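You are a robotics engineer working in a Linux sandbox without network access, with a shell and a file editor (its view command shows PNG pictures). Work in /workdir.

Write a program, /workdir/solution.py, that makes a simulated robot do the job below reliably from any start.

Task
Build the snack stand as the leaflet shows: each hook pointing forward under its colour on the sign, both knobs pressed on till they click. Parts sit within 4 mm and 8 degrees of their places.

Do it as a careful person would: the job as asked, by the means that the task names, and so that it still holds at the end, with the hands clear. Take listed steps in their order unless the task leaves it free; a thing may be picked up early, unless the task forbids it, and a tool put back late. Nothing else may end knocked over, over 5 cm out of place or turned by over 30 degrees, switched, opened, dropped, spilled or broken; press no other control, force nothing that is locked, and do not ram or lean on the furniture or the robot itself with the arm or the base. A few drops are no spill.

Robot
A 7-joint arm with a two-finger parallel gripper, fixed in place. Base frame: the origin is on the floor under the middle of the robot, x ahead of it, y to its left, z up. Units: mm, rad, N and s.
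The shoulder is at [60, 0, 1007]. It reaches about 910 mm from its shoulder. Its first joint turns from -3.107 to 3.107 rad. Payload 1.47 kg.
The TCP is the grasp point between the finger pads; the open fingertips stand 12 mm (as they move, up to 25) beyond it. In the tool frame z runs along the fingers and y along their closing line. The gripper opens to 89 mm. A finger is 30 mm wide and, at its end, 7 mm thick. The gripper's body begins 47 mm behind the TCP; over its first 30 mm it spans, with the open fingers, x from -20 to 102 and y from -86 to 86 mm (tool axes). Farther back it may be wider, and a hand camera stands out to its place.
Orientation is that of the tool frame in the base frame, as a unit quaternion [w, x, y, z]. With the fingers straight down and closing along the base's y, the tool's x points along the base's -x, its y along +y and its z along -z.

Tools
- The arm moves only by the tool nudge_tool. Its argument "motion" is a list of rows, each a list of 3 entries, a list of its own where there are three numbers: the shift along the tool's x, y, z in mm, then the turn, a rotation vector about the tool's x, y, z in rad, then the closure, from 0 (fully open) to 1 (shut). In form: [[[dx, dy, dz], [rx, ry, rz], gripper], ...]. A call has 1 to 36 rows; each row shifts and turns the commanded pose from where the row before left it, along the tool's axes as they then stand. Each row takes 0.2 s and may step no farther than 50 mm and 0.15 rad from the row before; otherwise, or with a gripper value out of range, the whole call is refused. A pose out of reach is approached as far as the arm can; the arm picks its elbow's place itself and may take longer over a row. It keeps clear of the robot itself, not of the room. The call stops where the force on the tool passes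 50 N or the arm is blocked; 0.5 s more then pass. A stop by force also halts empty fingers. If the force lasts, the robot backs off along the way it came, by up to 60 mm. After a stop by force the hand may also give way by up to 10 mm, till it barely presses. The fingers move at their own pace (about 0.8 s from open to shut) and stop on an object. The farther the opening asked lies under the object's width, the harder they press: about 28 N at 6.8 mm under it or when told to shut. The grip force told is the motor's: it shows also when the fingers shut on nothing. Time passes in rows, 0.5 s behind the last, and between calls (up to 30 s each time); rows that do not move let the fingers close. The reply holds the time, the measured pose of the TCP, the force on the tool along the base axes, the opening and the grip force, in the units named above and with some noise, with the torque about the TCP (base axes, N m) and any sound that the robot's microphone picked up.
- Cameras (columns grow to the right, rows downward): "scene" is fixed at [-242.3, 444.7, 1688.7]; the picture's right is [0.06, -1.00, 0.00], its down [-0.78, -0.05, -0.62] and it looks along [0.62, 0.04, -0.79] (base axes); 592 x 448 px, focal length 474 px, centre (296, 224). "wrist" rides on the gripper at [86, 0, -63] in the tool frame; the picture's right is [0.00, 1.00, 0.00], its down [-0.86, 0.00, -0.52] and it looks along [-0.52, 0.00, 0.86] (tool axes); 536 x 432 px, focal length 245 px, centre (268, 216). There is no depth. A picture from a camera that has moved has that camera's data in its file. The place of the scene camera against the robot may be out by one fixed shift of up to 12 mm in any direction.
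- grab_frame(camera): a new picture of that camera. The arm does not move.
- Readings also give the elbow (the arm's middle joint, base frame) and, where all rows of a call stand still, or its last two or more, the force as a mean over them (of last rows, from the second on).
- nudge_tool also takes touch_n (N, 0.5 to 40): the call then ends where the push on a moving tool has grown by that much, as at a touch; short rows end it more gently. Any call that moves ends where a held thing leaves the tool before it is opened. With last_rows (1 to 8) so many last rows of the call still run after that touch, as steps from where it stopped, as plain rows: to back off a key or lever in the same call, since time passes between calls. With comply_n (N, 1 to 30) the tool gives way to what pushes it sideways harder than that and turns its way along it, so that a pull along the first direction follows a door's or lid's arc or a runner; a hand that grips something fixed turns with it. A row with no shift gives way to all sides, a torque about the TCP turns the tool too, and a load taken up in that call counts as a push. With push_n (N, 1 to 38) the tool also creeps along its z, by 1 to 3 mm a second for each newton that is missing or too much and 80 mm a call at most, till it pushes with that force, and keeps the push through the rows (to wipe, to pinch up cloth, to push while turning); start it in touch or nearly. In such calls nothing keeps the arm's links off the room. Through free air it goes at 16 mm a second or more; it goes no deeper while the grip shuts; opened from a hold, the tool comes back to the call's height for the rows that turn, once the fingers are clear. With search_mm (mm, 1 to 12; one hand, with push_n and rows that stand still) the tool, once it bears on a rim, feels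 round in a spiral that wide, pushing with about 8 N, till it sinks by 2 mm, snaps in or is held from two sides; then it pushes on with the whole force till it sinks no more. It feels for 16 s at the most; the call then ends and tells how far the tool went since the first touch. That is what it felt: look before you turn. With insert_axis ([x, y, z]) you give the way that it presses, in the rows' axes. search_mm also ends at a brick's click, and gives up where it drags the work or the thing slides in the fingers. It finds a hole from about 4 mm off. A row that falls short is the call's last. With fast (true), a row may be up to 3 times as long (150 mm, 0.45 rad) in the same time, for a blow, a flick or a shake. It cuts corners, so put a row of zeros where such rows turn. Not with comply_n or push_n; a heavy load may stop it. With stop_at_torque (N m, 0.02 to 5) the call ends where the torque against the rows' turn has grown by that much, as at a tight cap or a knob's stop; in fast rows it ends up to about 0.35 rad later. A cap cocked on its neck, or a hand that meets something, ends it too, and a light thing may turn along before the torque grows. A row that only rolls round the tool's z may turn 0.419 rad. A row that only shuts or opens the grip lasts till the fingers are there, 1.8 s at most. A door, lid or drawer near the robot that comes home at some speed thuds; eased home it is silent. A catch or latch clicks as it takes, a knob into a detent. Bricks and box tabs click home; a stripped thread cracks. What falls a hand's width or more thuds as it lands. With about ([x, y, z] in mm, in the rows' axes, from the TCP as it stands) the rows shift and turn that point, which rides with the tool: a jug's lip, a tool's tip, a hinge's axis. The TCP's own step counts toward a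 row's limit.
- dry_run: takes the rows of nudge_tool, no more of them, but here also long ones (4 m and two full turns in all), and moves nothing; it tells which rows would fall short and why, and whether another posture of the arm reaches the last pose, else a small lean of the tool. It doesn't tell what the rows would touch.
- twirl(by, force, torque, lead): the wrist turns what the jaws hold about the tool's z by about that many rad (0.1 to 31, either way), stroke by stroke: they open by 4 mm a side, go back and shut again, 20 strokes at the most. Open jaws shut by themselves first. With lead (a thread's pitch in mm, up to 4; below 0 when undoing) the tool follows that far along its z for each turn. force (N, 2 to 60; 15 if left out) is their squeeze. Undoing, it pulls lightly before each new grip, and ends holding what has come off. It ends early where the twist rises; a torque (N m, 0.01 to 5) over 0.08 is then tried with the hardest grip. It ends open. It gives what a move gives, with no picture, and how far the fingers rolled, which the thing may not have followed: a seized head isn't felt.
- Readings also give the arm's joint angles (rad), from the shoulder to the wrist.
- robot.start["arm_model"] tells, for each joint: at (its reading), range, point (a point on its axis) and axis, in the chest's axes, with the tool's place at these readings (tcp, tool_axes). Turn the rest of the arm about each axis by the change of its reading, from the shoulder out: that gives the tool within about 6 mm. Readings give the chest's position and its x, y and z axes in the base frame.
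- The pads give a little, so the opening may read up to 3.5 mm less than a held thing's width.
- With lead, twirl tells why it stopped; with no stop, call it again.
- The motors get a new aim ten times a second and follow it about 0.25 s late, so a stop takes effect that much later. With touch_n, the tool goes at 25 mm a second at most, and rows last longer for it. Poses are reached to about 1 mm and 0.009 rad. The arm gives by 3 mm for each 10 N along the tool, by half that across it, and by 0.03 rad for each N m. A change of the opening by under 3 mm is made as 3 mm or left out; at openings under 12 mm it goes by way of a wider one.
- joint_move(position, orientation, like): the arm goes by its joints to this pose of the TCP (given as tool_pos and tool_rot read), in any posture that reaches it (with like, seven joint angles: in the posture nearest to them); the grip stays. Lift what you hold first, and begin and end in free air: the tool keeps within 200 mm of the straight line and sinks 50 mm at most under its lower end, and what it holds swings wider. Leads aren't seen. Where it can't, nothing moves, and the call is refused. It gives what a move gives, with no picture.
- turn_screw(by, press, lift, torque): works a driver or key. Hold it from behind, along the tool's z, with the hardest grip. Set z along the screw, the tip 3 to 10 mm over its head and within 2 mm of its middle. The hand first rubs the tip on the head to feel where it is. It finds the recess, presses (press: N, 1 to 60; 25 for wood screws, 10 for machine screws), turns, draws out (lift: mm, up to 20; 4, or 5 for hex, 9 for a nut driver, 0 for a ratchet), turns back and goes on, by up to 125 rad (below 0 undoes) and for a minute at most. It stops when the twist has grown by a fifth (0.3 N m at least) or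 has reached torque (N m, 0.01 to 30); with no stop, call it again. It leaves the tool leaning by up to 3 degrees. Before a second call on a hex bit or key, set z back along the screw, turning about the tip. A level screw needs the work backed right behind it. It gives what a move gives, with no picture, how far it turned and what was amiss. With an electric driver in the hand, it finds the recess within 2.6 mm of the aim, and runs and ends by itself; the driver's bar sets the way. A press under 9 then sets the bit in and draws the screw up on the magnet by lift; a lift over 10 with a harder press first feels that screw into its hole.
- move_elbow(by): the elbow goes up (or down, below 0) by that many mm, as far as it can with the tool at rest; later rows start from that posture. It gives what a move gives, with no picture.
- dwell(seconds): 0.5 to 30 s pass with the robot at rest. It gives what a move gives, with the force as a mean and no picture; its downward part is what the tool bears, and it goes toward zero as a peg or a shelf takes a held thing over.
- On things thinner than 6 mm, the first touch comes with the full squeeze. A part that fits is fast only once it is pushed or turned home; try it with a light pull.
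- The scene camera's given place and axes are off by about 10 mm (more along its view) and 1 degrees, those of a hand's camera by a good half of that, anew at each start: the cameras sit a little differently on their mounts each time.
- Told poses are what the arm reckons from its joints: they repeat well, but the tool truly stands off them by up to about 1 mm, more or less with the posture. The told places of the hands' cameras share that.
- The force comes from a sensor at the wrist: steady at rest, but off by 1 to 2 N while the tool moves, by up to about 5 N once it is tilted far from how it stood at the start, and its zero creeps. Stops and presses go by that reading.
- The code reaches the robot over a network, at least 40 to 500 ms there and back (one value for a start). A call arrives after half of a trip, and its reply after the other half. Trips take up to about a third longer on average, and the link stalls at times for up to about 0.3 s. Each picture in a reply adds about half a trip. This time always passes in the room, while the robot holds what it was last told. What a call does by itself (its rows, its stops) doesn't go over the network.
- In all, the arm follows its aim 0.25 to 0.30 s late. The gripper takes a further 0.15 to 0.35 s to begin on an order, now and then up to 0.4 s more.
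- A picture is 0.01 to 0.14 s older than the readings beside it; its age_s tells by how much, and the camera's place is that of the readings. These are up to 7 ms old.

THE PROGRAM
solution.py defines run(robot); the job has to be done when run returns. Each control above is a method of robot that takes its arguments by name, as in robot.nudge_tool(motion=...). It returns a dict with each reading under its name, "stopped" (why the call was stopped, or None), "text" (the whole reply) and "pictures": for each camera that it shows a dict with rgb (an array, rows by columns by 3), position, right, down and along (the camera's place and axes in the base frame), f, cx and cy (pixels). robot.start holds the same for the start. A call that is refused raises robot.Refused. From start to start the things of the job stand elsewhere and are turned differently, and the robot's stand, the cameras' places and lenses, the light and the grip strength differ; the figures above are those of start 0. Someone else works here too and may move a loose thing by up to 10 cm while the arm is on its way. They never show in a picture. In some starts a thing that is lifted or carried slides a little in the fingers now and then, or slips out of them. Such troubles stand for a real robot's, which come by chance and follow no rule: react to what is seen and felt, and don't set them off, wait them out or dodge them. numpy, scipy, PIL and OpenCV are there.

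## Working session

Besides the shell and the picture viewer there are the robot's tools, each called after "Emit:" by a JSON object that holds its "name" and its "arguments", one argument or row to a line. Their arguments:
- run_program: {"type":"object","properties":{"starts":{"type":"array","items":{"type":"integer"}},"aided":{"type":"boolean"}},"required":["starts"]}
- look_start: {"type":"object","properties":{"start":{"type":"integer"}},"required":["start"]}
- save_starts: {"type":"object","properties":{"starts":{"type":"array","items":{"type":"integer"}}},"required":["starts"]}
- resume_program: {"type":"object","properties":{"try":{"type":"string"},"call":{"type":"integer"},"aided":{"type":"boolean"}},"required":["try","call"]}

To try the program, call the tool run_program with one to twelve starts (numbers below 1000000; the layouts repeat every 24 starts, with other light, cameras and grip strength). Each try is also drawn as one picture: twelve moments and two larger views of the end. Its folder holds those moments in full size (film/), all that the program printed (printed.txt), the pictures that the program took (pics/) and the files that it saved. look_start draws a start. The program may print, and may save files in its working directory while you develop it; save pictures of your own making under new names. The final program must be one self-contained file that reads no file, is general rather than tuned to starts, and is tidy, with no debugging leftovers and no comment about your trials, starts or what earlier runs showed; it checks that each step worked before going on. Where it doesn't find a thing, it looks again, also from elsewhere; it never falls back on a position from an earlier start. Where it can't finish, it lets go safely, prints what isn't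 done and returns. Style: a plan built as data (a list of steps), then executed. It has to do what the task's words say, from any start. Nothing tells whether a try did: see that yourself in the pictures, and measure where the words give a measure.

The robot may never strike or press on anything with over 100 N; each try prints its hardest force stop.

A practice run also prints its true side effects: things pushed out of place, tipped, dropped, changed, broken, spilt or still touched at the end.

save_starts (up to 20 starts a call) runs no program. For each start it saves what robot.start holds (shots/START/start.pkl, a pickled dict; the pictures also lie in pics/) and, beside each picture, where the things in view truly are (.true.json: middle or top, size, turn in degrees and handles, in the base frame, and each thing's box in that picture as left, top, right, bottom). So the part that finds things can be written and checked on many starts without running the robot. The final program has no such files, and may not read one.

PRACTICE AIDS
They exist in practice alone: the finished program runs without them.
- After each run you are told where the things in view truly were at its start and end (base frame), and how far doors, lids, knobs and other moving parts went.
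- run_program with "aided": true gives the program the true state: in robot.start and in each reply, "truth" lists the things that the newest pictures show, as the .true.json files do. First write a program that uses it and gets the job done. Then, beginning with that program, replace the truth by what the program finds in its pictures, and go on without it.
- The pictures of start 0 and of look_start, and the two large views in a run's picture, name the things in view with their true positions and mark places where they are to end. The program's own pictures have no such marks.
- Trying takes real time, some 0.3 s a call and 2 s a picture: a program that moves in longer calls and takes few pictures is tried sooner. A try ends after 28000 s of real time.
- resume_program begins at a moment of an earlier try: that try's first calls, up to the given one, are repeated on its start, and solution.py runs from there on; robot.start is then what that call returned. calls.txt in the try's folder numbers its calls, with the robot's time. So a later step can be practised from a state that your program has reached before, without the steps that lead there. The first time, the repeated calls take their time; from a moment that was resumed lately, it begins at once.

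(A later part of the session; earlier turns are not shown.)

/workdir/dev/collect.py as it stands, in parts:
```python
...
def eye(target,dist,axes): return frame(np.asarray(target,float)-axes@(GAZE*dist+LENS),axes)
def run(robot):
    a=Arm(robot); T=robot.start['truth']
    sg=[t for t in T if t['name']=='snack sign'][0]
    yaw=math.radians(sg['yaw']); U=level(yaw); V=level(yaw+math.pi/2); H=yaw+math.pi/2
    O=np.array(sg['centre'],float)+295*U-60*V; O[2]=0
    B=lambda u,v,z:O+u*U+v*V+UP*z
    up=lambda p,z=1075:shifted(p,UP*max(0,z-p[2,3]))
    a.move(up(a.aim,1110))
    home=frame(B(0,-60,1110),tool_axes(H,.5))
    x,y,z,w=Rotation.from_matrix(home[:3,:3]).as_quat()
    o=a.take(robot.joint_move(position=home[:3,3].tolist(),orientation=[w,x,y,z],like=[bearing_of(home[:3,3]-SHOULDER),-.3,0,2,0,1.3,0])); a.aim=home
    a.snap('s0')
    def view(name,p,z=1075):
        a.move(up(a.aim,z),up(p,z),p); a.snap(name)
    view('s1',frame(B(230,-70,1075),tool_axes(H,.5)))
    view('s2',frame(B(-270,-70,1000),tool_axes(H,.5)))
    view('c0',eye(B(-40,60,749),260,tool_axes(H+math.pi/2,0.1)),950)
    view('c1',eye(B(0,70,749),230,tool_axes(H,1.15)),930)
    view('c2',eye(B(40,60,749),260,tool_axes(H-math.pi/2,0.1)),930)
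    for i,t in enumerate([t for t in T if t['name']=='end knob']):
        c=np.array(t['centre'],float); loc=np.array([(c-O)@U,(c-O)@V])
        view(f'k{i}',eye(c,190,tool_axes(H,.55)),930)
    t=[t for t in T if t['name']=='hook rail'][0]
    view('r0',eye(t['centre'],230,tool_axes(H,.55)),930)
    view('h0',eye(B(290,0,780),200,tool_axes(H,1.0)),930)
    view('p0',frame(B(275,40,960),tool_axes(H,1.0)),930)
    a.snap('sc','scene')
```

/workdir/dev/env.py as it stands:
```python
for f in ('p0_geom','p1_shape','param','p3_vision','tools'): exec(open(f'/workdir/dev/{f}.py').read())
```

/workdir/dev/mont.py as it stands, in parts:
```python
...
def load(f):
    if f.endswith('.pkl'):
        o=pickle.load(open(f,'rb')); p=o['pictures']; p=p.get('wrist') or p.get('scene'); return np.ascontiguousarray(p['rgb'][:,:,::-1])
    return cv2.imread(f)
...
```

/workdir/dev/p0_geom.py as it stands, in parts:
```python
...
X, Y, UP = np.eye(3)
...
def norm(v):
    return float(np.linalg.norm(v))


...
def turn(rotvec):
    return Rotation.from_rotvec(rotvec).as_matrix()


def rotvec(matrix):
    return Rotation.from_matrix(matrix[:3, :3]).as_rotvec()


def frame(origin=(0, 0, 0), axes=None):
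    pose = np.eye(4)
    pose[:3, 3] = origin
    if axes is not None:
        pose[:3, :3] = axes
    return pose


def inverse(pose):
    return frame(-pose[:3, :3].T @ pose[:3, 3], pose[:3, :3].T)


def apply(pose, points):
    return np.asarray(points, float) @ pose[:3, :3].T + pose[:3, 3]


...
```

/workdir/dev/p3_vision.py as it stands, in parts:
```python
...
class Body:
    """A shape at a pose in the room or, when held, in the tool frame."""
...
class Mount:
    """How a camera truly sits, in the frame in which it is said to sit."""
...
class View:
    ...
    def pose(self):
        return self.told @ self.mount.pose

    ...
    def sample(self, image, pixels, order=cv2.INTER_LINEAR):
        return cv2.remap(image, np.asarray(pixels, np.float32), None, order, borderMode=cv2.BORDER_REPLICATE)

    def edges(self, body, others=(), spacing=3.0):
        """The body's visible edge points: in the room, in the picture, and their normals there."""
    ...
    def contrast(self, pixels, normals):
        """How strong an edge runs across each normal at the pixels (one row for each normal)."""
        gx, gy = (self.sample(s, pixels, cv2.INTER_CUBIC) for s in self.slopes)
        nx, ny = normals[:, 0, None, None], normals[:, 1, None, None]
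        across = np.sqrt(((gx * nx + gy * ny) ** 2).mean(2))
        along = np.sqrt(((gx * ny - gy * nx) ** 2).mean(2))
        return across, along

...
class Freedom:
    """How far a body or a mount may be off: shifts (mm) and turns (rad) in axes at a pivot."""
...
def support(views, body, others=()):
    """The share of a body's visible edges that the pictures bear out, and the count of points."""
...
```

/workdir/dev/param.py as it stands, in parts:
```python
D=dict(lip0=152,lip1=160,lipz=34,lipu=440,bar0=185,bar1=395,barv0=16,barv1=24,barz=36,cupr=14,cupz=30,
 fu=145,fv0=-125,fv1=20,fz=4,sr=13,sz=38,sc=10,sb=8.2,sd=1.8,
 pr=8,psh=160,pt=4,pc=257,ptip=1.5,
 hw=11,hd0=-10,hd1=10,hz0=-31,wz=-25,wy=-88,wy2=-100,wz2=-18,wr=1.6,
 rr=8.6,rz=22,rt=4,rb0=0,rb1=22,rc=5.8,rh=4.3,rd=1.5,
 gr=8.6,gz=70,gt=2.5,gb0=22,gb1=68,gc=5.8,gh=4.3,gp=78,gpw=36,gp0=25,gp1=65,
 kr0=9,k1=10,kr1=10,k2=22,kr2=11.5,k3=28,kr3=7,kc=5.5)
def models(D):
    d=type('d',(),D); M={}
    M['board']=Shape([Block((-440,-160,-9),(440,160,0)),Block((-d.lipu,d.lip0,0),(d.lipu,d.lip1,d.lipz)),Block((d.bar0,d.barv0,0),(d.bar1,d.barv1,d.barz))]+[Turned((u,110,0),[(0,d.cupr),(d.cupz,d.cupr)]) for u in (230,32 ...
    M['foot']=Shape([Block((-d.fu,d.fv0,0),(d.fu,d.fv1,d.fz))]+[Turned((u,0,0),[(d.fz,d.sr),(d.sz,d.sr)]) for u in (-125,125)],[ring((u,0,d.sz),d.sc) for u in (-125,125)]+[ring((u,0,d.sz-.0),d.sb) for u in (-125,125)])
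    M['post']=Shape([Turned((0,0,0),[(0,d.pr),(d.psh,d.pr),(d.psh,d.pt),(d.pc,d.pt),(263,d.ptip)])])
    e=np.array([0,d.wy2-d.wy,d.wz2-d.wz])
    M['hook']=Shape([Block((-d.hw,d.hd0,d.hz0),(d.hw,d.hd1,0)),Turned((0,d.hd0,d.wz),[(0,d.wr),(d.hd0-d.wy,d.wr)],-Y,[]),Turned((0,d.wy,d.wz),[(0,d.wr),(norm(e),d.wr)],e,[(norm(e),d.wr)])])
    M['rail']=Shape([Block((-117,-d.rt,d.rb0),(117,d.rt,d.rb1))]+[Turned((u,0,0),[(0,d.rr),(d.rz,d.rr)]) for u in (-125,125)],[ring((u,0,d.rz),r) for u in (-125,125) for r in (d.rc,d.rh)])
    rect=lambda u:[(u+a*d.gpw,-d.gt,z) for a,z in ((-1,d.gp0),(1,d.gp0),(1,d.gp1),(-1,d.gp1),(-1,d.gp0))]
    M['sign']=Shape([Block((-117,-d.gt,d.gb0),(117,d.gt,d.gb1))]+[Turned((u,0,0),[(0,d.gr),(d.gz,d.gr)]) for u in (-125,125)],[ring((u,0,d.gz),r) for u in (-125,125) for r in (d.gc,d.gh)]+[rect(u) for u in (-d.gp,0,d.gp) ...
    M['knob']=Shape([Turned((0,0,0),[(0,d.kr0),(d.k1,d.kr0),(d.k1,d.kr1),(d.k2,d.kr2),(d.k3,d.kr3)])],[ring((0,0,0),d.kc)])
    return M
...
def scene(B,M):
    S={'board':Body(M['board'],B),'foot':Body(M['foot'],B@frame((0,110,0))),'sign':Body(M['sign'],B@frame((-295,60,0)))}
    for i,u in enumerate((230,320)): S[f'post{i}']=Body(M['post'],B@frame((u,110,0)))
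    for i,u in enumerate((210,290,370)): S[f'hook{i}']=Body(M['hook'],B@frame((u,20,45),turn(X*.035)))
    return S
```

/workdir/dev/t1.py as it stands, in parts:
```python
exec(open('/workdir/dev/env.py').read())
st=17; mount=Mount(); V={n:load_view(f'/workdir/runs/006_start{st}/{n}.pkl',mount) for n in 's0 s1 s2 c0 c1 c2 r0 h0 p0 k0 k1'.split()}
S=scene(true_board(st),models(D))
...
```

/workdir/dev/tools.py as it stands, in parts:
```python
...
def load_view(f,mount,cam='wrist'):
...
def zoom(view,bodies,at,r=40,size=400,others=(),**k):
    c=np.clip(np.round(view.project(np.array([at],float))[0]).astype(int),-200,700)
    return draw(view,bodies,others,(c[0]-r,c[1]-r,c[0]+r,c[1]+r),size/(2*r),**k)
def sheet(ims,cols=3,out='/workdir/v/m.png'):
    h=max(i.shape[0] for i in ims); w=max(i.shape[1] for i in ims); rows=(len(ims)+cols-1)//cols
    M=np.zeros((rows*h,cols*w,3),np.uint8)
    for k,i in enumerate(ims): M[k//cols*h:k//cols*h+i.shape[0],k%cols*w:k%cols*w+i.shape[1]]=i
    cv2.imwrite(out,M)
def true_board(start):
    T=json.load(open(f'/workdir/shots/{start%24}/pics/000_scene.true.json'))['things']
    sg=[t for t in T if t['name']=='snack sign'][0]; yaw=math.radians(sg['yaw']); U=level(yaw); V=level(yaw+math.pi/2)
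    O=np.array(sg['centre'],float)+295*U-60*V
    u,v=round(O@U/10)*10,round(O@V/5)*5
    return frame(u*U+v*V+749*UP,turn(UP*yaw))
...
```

View /workdir/v/m.png

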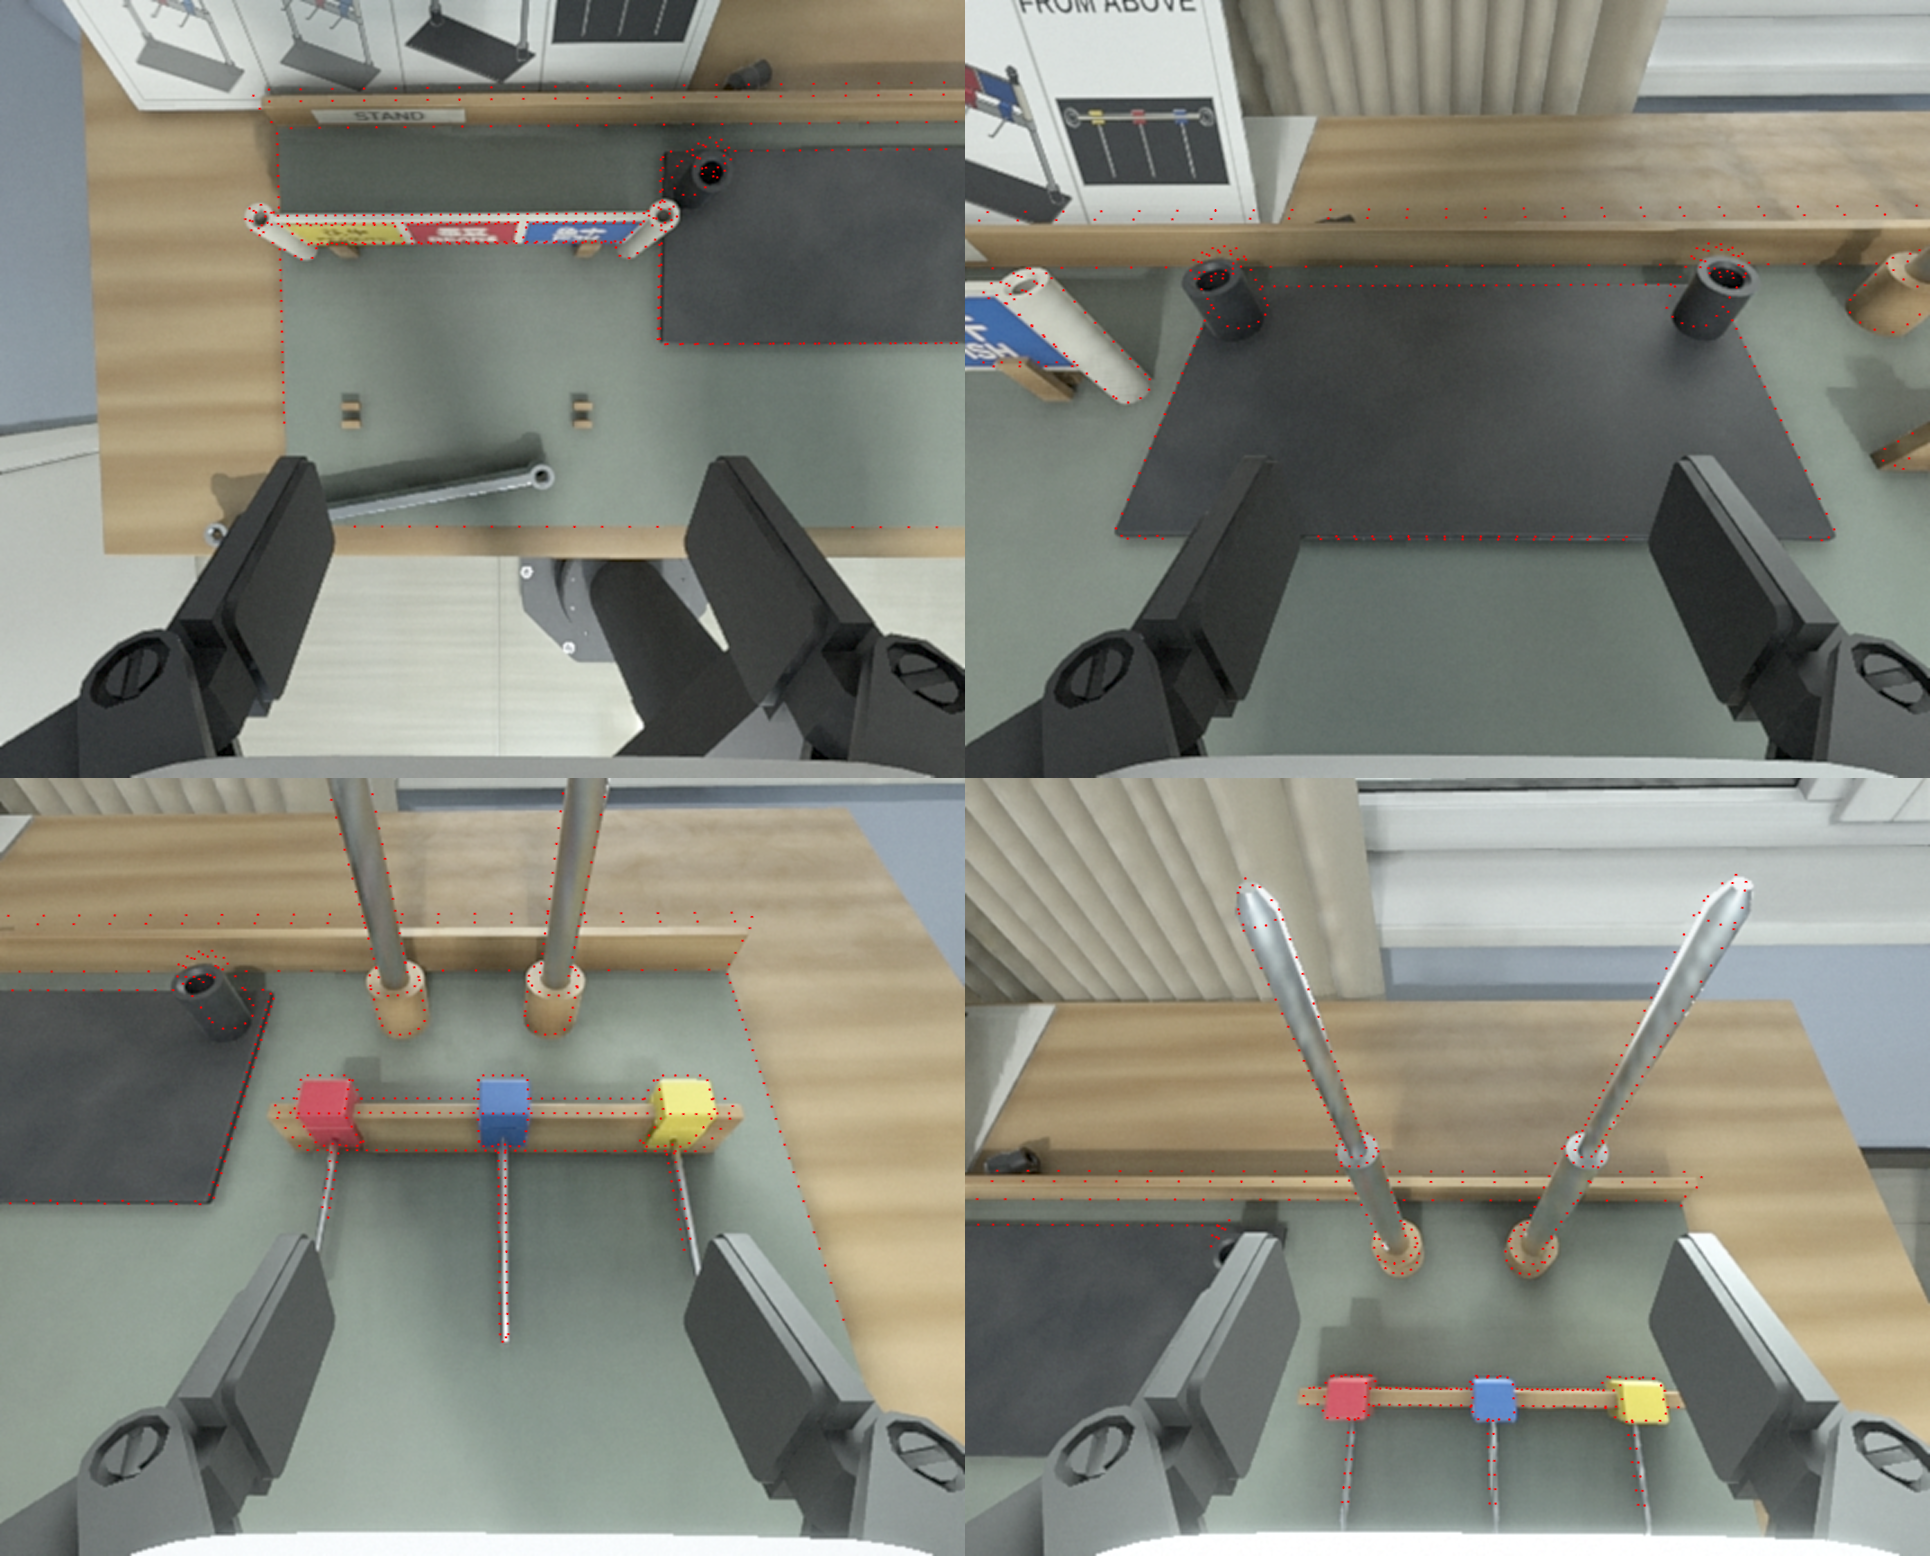

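```bash
cd /workdir; sed -i "s/B@frame((0,110,0))/B@frame((0,105,0))/; s/fv0=-125,fv1=20/fv0=-120,fv1=25/; s/lipz=34/lipz=26/; s/lip1=160/lip1=158/" dev/param.py
cat > dev/t2.py <<'EOF'
exec(open('/workdir/dev/env.py').read())
M=models(D); R=[]
for st in (2,5,17):
    mount=Mount(); V={n:load_view(f'/workdir/runs/006_start{st}/{n}.pkl',mount) for n in 's0 s1 s2 c0 c1 c2 r0 h0 p0 k0 k1'.split()}
    if st==2:
        for n in 'sign signtop rail knob knob2 sock hook hookside post posttop'.split(): V[n]=load_view(f'/workdir/runs/004_start2/{n}.pkl',mount)
    S=scene(true_board(st),M)
    T=json.load(open(f'/workdir/shots/{st}/pics/000_scene.true.json'))['things']
    t=[t for t in T if t['name']=='hook rail'][0]; S['rail']=Body(M['rail'],frame([*t['centre'][:2],749],turn(UP*math.radians(t['yaw']))))
    for i,t in enumerate([t for t in T if t['name']=='end knob']):
        A=turn(UP*math.radians(t['yaw']))@turn(Y*math.radians(t['tilt']))
        S[f'knob{i}']=Body(M['knob'],frame(np.array(t['centre'])+UP*.4-A[:,2]*14,A))
    for reach in (14,6):
        fit([V[n] for n in ('s0','s1','s2','c0','c1','c2')],[S['board'],S['foot'],S['sign']],[Freedom(mount,[6]*3,[.008]*3)],list(S.values()),reach)
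    R.append((st,mount,V,S))
def refit(first=False):
    for st,mount,V,S in R:
        A=list(S.values()); vs=list(V.values())
        fit(vs,[S['board'],S['foot'],S['sign']],[Freedom(mount,[1]*3,[.003]*3)],A,3)
        for k,b in S.items():
            if k[:4]=='post': fit(vs,[b],[Freedom(b,[.5,.5,0],[.01,.01,0])],A,5)
            if k[:4]=='hook': fit(vs,[b],[Freedom(b,[.5,.3,.3],[.02,0,.01])],A,4)
            if k=='rail': fit(vs,[b],[Freedom(b,[1,1,0],[0,0,.01])],A,4)
            if k[:4]=='knob':
                best=None
                for flip in (0,1) if first else (0,):
                    c=Body(b.shape,b.pose@frame((0,0,28*flip),turn(X*math.pi*flip)))
                    fit(vs,[c],[Freedom(c,[1,1,.3],[.03,.03,.03],(0,0,14),np.eye(3))],[a for a in A if a is not b],4)
                    s=support(vs,c,[a for a in A if a is not b])[0]
                    if first: print(st,k,flip,round(s,2))
                    if best is None or s>best[0]: best=(s,c.pose)
                b.pose=best[1]
        B=true_board(st)
        print(st,mount.pose[:3,3],rotvec(mount.pose)*1000,{k:((inverse(B)@b.pose)[:3,3].round(1).tolist(),(rotvec(inverse(B)@b.pose)*1000).round().tolist()) for k,b in S.items() if k[:4] in('post','hook')} if not first else '')
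refit(True)
groups={'board':'lip0 lip1 lipz bar0 bar1 barv0 barv1 barz cupr cupz','foot':'fu fv0 fv1 fz sr sc sb','post':'pr psh pt pc ptip','hook':'hw hd0 hd1 hz0 wz wy wy2 wz2 wr','rail':'rr rt rb0 rb1 rc rh','sign':'gr gt gb0 gb1 gc gh gp gpw gp0 gp1','knob':'kr0 k1 kr1 k2 kr2 kr3'}
def score(part,shape):
    s=n=0
    for st,mount,V,S in R:
        for k,b in S.items():
            if k.startswith(part):
                for v in V.values():
                    if norm(b.middle-v.eye)>(330 if part!='board' else 450): continue
                    c=Body(shape,b.pose); p,px,nn=v.edges(c,[S['foot']] if part=='board' else [S['board']] if part in('post','hook') else [],2)
                    if len(p):
                        a,l=v.contrast(px[:,None],nn); c=np.maximum(a-l,0)*v.sample(v.gain,px[:,None]); s+=np.log1p(c).sum(); n+=len(p)
    return s/n
for sweep,sp in enumerate((3,1.2)):
    for part,names in groups.items():
        for nm in names.split():
            w=sp*(1 if nm not in('sc','sb','rc','rh','gc','gh','wr','ptip','pt') else .3)
            c=D[nm]+np.linspace(-w,w,7); sc=np.array([score(part,models({**D,nm:x})[part]) for x in c]); i=sc.argmax(); x=c[i]
            if 0<i<6: x+=(c[1]-c[0])*(sc[i+1]-sc[i-1])/(2*(2*sc[i]-sc[i-1]-sc[i+1]))
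            D[nm]=round(float(x),2)
        M=models(D)
        for st,mount,V,S in R:
            for k,b in S.items(): b.shape=M[k.rstrip('012')]
    refit(); print(D,flush=True)
pickle.dump(D,open('/workdir/dev/D.pkl','wb'))
st,mount,V,S=R[0]; A=list(S.values())
Z=lambda n,k,p,r=35:zoom(V[n],[S[k]],apply(S[k].pose,p),r,380,A,spacing=2.5)
sheet([Z('knob','knob0',(0,0,14)),Z('knob2','knob0',(0,0,14)),Z('rail','knob0',(0,0,14)),Z('k0','knob0',(0,0,14)),Z('rail','rail',(-125,0,20)),Z('signtop','sign',(125,0,60)),Z('sign','sign',(110,0,40),50),Z('sock','foot',(125,0,30)),Z('hookside','hook0',(0,0,-15)),Z('hookside','hook0',(0,-85,-25)),Z('sock','hook0',(0,0,-15),50),Z('hook','hook2',(0,0,-15)),Z('p0','post0',(0,0,255)),Z('p0','post0',(0,0,160)),Z('c1','foot',(125,0,20)),Z('h0','hook0',(0,0,-15))],4)
EOF
time python3 dev/t2.py
```

```text
2 knob0 0 0.17
2 knob0 1 0.39
2 knob1 0 0.48
2 knob1 1 0.23
2 [-5.02 -0.41  5.21] [ 6.6  -0.92 -0.69] 
5 knob0 0 0.19
5 knob0 1 0.48
5 knob1 0 0.13
5 knob1 1 0.14
5 [ 0.3  -5.55  6.84] [-0.79  1.86  3.4 ] 
17 knob0 0 0.22
17 knob0 1 0.32
17 knob1 0 0.14
17 knob1 1 0.18
17 [-6.31 12.17  0.68] [ -6.93 -11.23   1.55] 
2 [-4.7  -0.49  4.99] [ 6.4  -2.01 -0.6 ] {'post0': ([230.3, 109.8, -0.0], [6.0, -2.0, -0.0]), 'post1': ([320.2, 109.1, -0.0], [1.0, -3.0, -0.0]), 'hook0': ([210.3, 19.3, 45.4], [9.0, 0.0, 1.0]), 'hook1': ([290.2, 19.4, 45.6], [12.0, -0.0, -0.0]), 'hook2': ([370.4, 19.3, 45.1], [23.0, -0.0, 7.0])}
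5 [ 0.86 -4.71  6.41] [1.08 0.47 3.76] {'post0': ([229.6, 110.1, -0.0], [6.0, -1.0, 0.0]), 'post1': ([319.6, 109.8, 0.0], [1.0, -0.0, 0.0]), 'hook0': ([209.4, 19.9, 45.0], [16.0, -0.0, 5.0]), 'hook1': ([289.7, 19.9, 45.6], [12.0, 0.0, 1.0]), 'hook2': ([369.9, 20.0, 45.3], [7.0, -0.0, 4.0])}
17 [-6.35 12.21  0.56] [ -6.8  -11.79   1.83] {'post0': ([230.6, 110.2, 0.0], [2.0, -3.0, 0.0]), 'post1': ([320.8, 110.2, -0.0], [5.0, -1.0, 0.0]), 'hook0': ([210.5, 19.6, 45.1], [21.0, 0.0, 1.0]), 'hook1': ([290.6, 19.7, 45.1], [17.0, -0.0, -1.0]), 'hook2': ([370.8, 19.4, 45.0], [12.0, 0.0, 1.0])}
{'lip0': 151.79, 'lip1': 159.75, 'lipz': 25.38, 'lipu': 440, 'bar0': 182.0, 'bar1': 398.0, 'barv0': 15.29, 'barv1': 23.9, 'barz': 33.0, 'cupr': 16.39, 'cupz': 29.62, 'fu': 144.95, 'fv0': -119.31, 'fv1': 24.21, 'fz': 4.36, 'sr': 10.53, 'sz': 38, 'sc': 10.2, 'sb': 9.1, 'sd': 1.8, 'pr': 7.72, 'psh': 159.54, 'pt': 3.53, 'pc': 257.41, 'ptip': 0.6, 'hw': 10.72, 'hd0': -9.77, 'hd1': 9.12, 'hz0': -29.18, 'wz': -22.0, 'wy': -87.98, 'wy2': -99.65, 'wz2': -18.91, 'wr': 1.25, 'rr': 5.6, 'rz': 22, 'rt': 4.3, 'rb0': -1.87, 'rb1': 22.82, 'rc': 4.9, 'rh': 4.07, 'rd': 1.5, 'gr': 9.32, 'gz': 70, 'gt': 2.58, 'gb0': 21.46, 'gb1': 68.9, 'gc': 4.9, 'gh': 4.64, 'gp': 77.76, 'gpw': 35.44, 'gp0': 22.0, 'gp1': 66.1, 'kr0': 8.9, 'k1': 9.69, 'kr1': 9.74, 'k2': 22.69, 'kr2': 11.32, 'k3': 28, 'kr3': 6.34, 'kc': 5.5}
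2 [-4.66 -0.36  4.99] [ 6.79 -2.1  -0.65] {'post0': ([230.3, 109.7, -0.0], [7.0, -2.0, -0.0]), 'post1': ([320.1, 108.9, -0.0], [1.0, -2.0, -0.0]), 'hook0': ([210.3, 19.3, 45.4], [11.0, 0.0, 1.0]), 'hook1': ([290.1, 19.3, 45.7], [16.0, -0.0, -0.0]), 'hook2': ([370.4, 19.3, 45.0], [25.0, -0.0, 6.0])}
5 [ 0.74 -4.67  6.45] [1.41 0.62 3.64] {'post0': ([229.5, 110.1, -0.0], [5.0, -1.0, 0.0]), 'post1': ([319.5, 109.7, 0.0], [1.0, -1.0, 0.0]), 'hook0': ([209.4, 20.0, 44.9], [17.0, -0.0, 5.0]), 'hook1': ([289.6, 19.8, 45.7], [17.0, 0.0, 1.0]), 'hook2': ([369.8, 20.0, 45.4], [9.0, -0.0, 2.0])}
17 [-6.36 12.11  0.55] [ -6.86 -11.79   1.71] {'post0': ([230.5, 110.3, 0.0], [4.0, -2.0, 0.0]), 'post1': ([320.8, 110.5, 0.0], [7.0, -2.0, 0.0]), 'hook0': ([210.5, 19.5, 45.1], [26.0, 0.0, 3.0]), 'hook1': ([290.6, 19.6, 45.1], [22.0, -0.0, -2.0]), 'hook2': ([370.8, 19.5, 44.9], [15.0, 0.0, 3.0])}
{'lip0': 152.06, 'lip1': 160.13, 'lipz': 25.07, 'lipu': 440, 'bar0': 180.8, 'bar1': 399.2, 'barv0': 15.71, 'barv1': 23.88, 'barz': 33.03, 'cupr': 16.39, 'cupz': 29.62, 'fu': 144.87, 'fv0': -119.41, 'fv1': 24.21, 'fz': 4.56, 'sr': 10.4, 'sz': 38, 'sc': 9.97, 'sb': 9.46, 'sd': 1.8, 'pr': 7.67, 'psh': 159.59, 'pt': 3.49, 'pc': 257.36, 'ptip': 0.24, 'hw': 10.72, 'hd0': -9.83, 'hd1': 9.26, 'hz0': -29.0, 'wz': -21.78, 'wy': -87.22, 'wy2': -99.41, 'wz2': -17.71, 'wr': 1.23, 'rr': 4.4, 'rz': 22, 'rt': 4.3, 'rb0': -2.37, 'rb1': 23.09, 'rc': 4.54, 'rh': 3.91, 'rd': 1.5, 'gr': 9.36, 'gz': 70, 'gt': 2.44, 'gb0': 21.15, 'gb1': 69.37, 'gc': 4.74, 'gh': 4.67, 'gp': 77.79, 'gpw': 35.51, 'gp0': 21.56, 'gp1': 65.92, 'kr0': 8.96, 'k1': 9.49, 'kr1': 9.85, 'k2': 22.68, 'kr2': 11.13, 'k3': 28, 'kr3': 6.21, 'kc': 5.5}
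real	1m3.175s
user	1m5.274s
sys	0m0.548s
```

View /workdir/v/m.png

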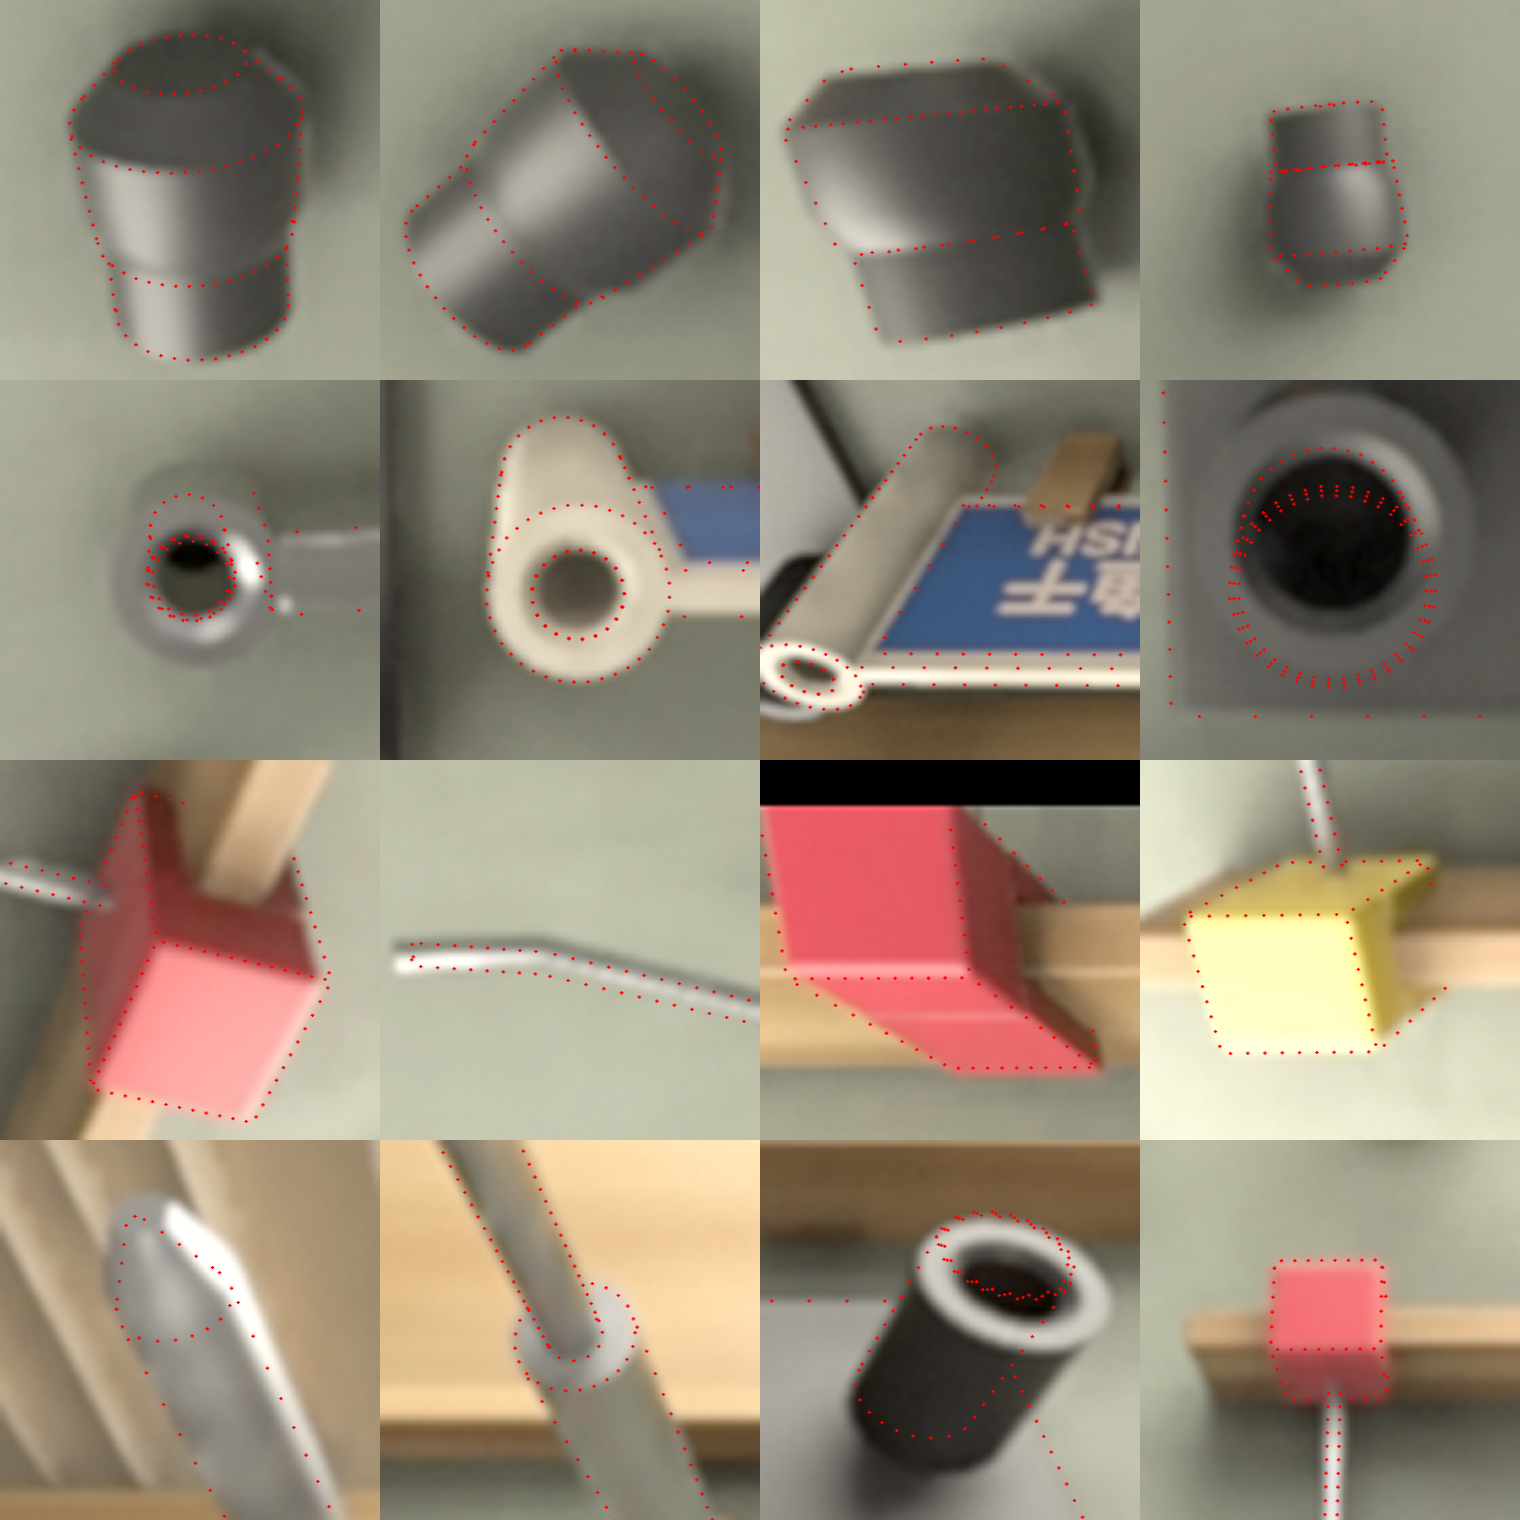

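```bash
cd /workdir; python3 - <<'EOF'
s=open('dev/param.py').read()
i=s.index('def models')
s="""D=dict(lip0=152,lip1=160,lipz=25,lipu=440,bar0=180,bar1=400,barv0=16,barv1=24,barz=33,cupr=16,cupz=30,
 fu=145,fv0=-114.6,fv1=29.5,fz=4.5,sr=14.5,sz=38,sc=10.5,sb=8.3,sd=1.8,
 pr=7.8,psh=160,pt=3.8,pc=257,ptip=1.3,
 hw=10.8,hd0=-9.6,hd1=9.6,hz0=-30,wz=-21,wy=-88,wy2=-100,wz2=-16,wr=1.4,
 rr=9.2,rz=22,rt=4,rb0=0,rb1=22,rc=6.3,rh=4.3,rd=1.5,
 gr=9.3,gz=70,gt=2.5,gb0=20,gb1=69.5,gc=6.3,gh=4.5,gp=77.8,gpw=35.5,gp0=22.5,gp1=66,
 kr0=9,k1=9.5,kr1=9.9,k2=22.7,kr2=11.3,k3=28,kr3=6.3,kc=5.5)
"""+s[i:]
s=s.replace("(0,105,0)","(0,100,0)")
open('dev/param.py','w').write(s)
s=open('dev/t2.py').read()
s=s.replace("enumerate((3,1.2))","enumerate((.9,.6))").replace("'board':'lip0 lip1 lipz bar0 bar1 barv0 barv1 barz cupr cupz',","").replace("fz sr sc","fz sz sr sc").replace("rr rt rb0 rb1 rc rh","rr rt rb1 rh").replace("gb1 gc gh","gb1 gh").replace(",'knob':'kr0 k1 kr1 k2 kr2 kr3'","").replace(" pc ptip"," pc")
s=s.replace("Z('knob','knob0',(0,0,14)),Z('knob2','knob0',(0,0,14)),Z('rail','knob0',(0,0,14)),Z('k0','knob0',(0,0,14)),","Z('r0','rail',(125,0,14)),Z('knob2','rail',(-125,0,14)),Z('c0','rail',(-100,0,14)),Z('c2','foot',(125,0,24)),")
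s=s.replace("if k[:4] in('post','hook')} if not first else ''","if k[:4] in('post','hook')} if 0 else ''").replace("if first: print","if 0: print")
open('dev/t2.py','w').write(s)
EOF
python3 dev/t2.py | tail -1
```

```text
{'lip0': 152, 'lip1': 160, 'lipz': 25, 'lipu': 440, 'bar0': 180, 'bar1': 400, 'barv0': 16, 'barv1': 24, 'barz': 33, 'cupr': 16, 'cupz': 30, 'fu': 144.67, 'fv0': -114.44, 'fv1': 29.08, 'fz': 4.79, 'sr': 13.9, 'sz': 37.04, 'sc': 10.05, 'sb': 8.31, 'sd': 1.8, 'pr': 7.66, 'psh': 159.58, 'pt': 3.51, 'pc': 257.3, 'ptip': 1.3, 'hw': 10.71, 'hd0': -9.61, 'hd1': 9.48, 'hz0': -29.35, 'wz': -20.36, 'wy': -87.61, 'wy2': -99.63, 'wz2': -14.5, 'wr': 1.2, 'rr': 8.79, 'rz': 22, 'rt': 4.32, 'rb0': 0, 'rb1': 23.14, 'rc': 6.3, 'rh': 3.95, 'rd': 1.5, 'gr': 9.34, 'gz': 70, 'gt': 2.25, 'gb0': 21.02, 'gb1': 69.49, 'gc': 6.3, 'gh': 4.65, 'gp': 78.06, 'gpw': 35.71, 'gp0': 21.3, 'gp1': 65.67, 'kr0': 9, 'k1': 9.5, 'kr1': 9.9, 'k2': 22.7, 'kr2': 11.3, 'k3': 28, 'kr3': 6.3, 'kc': 5.5}
```

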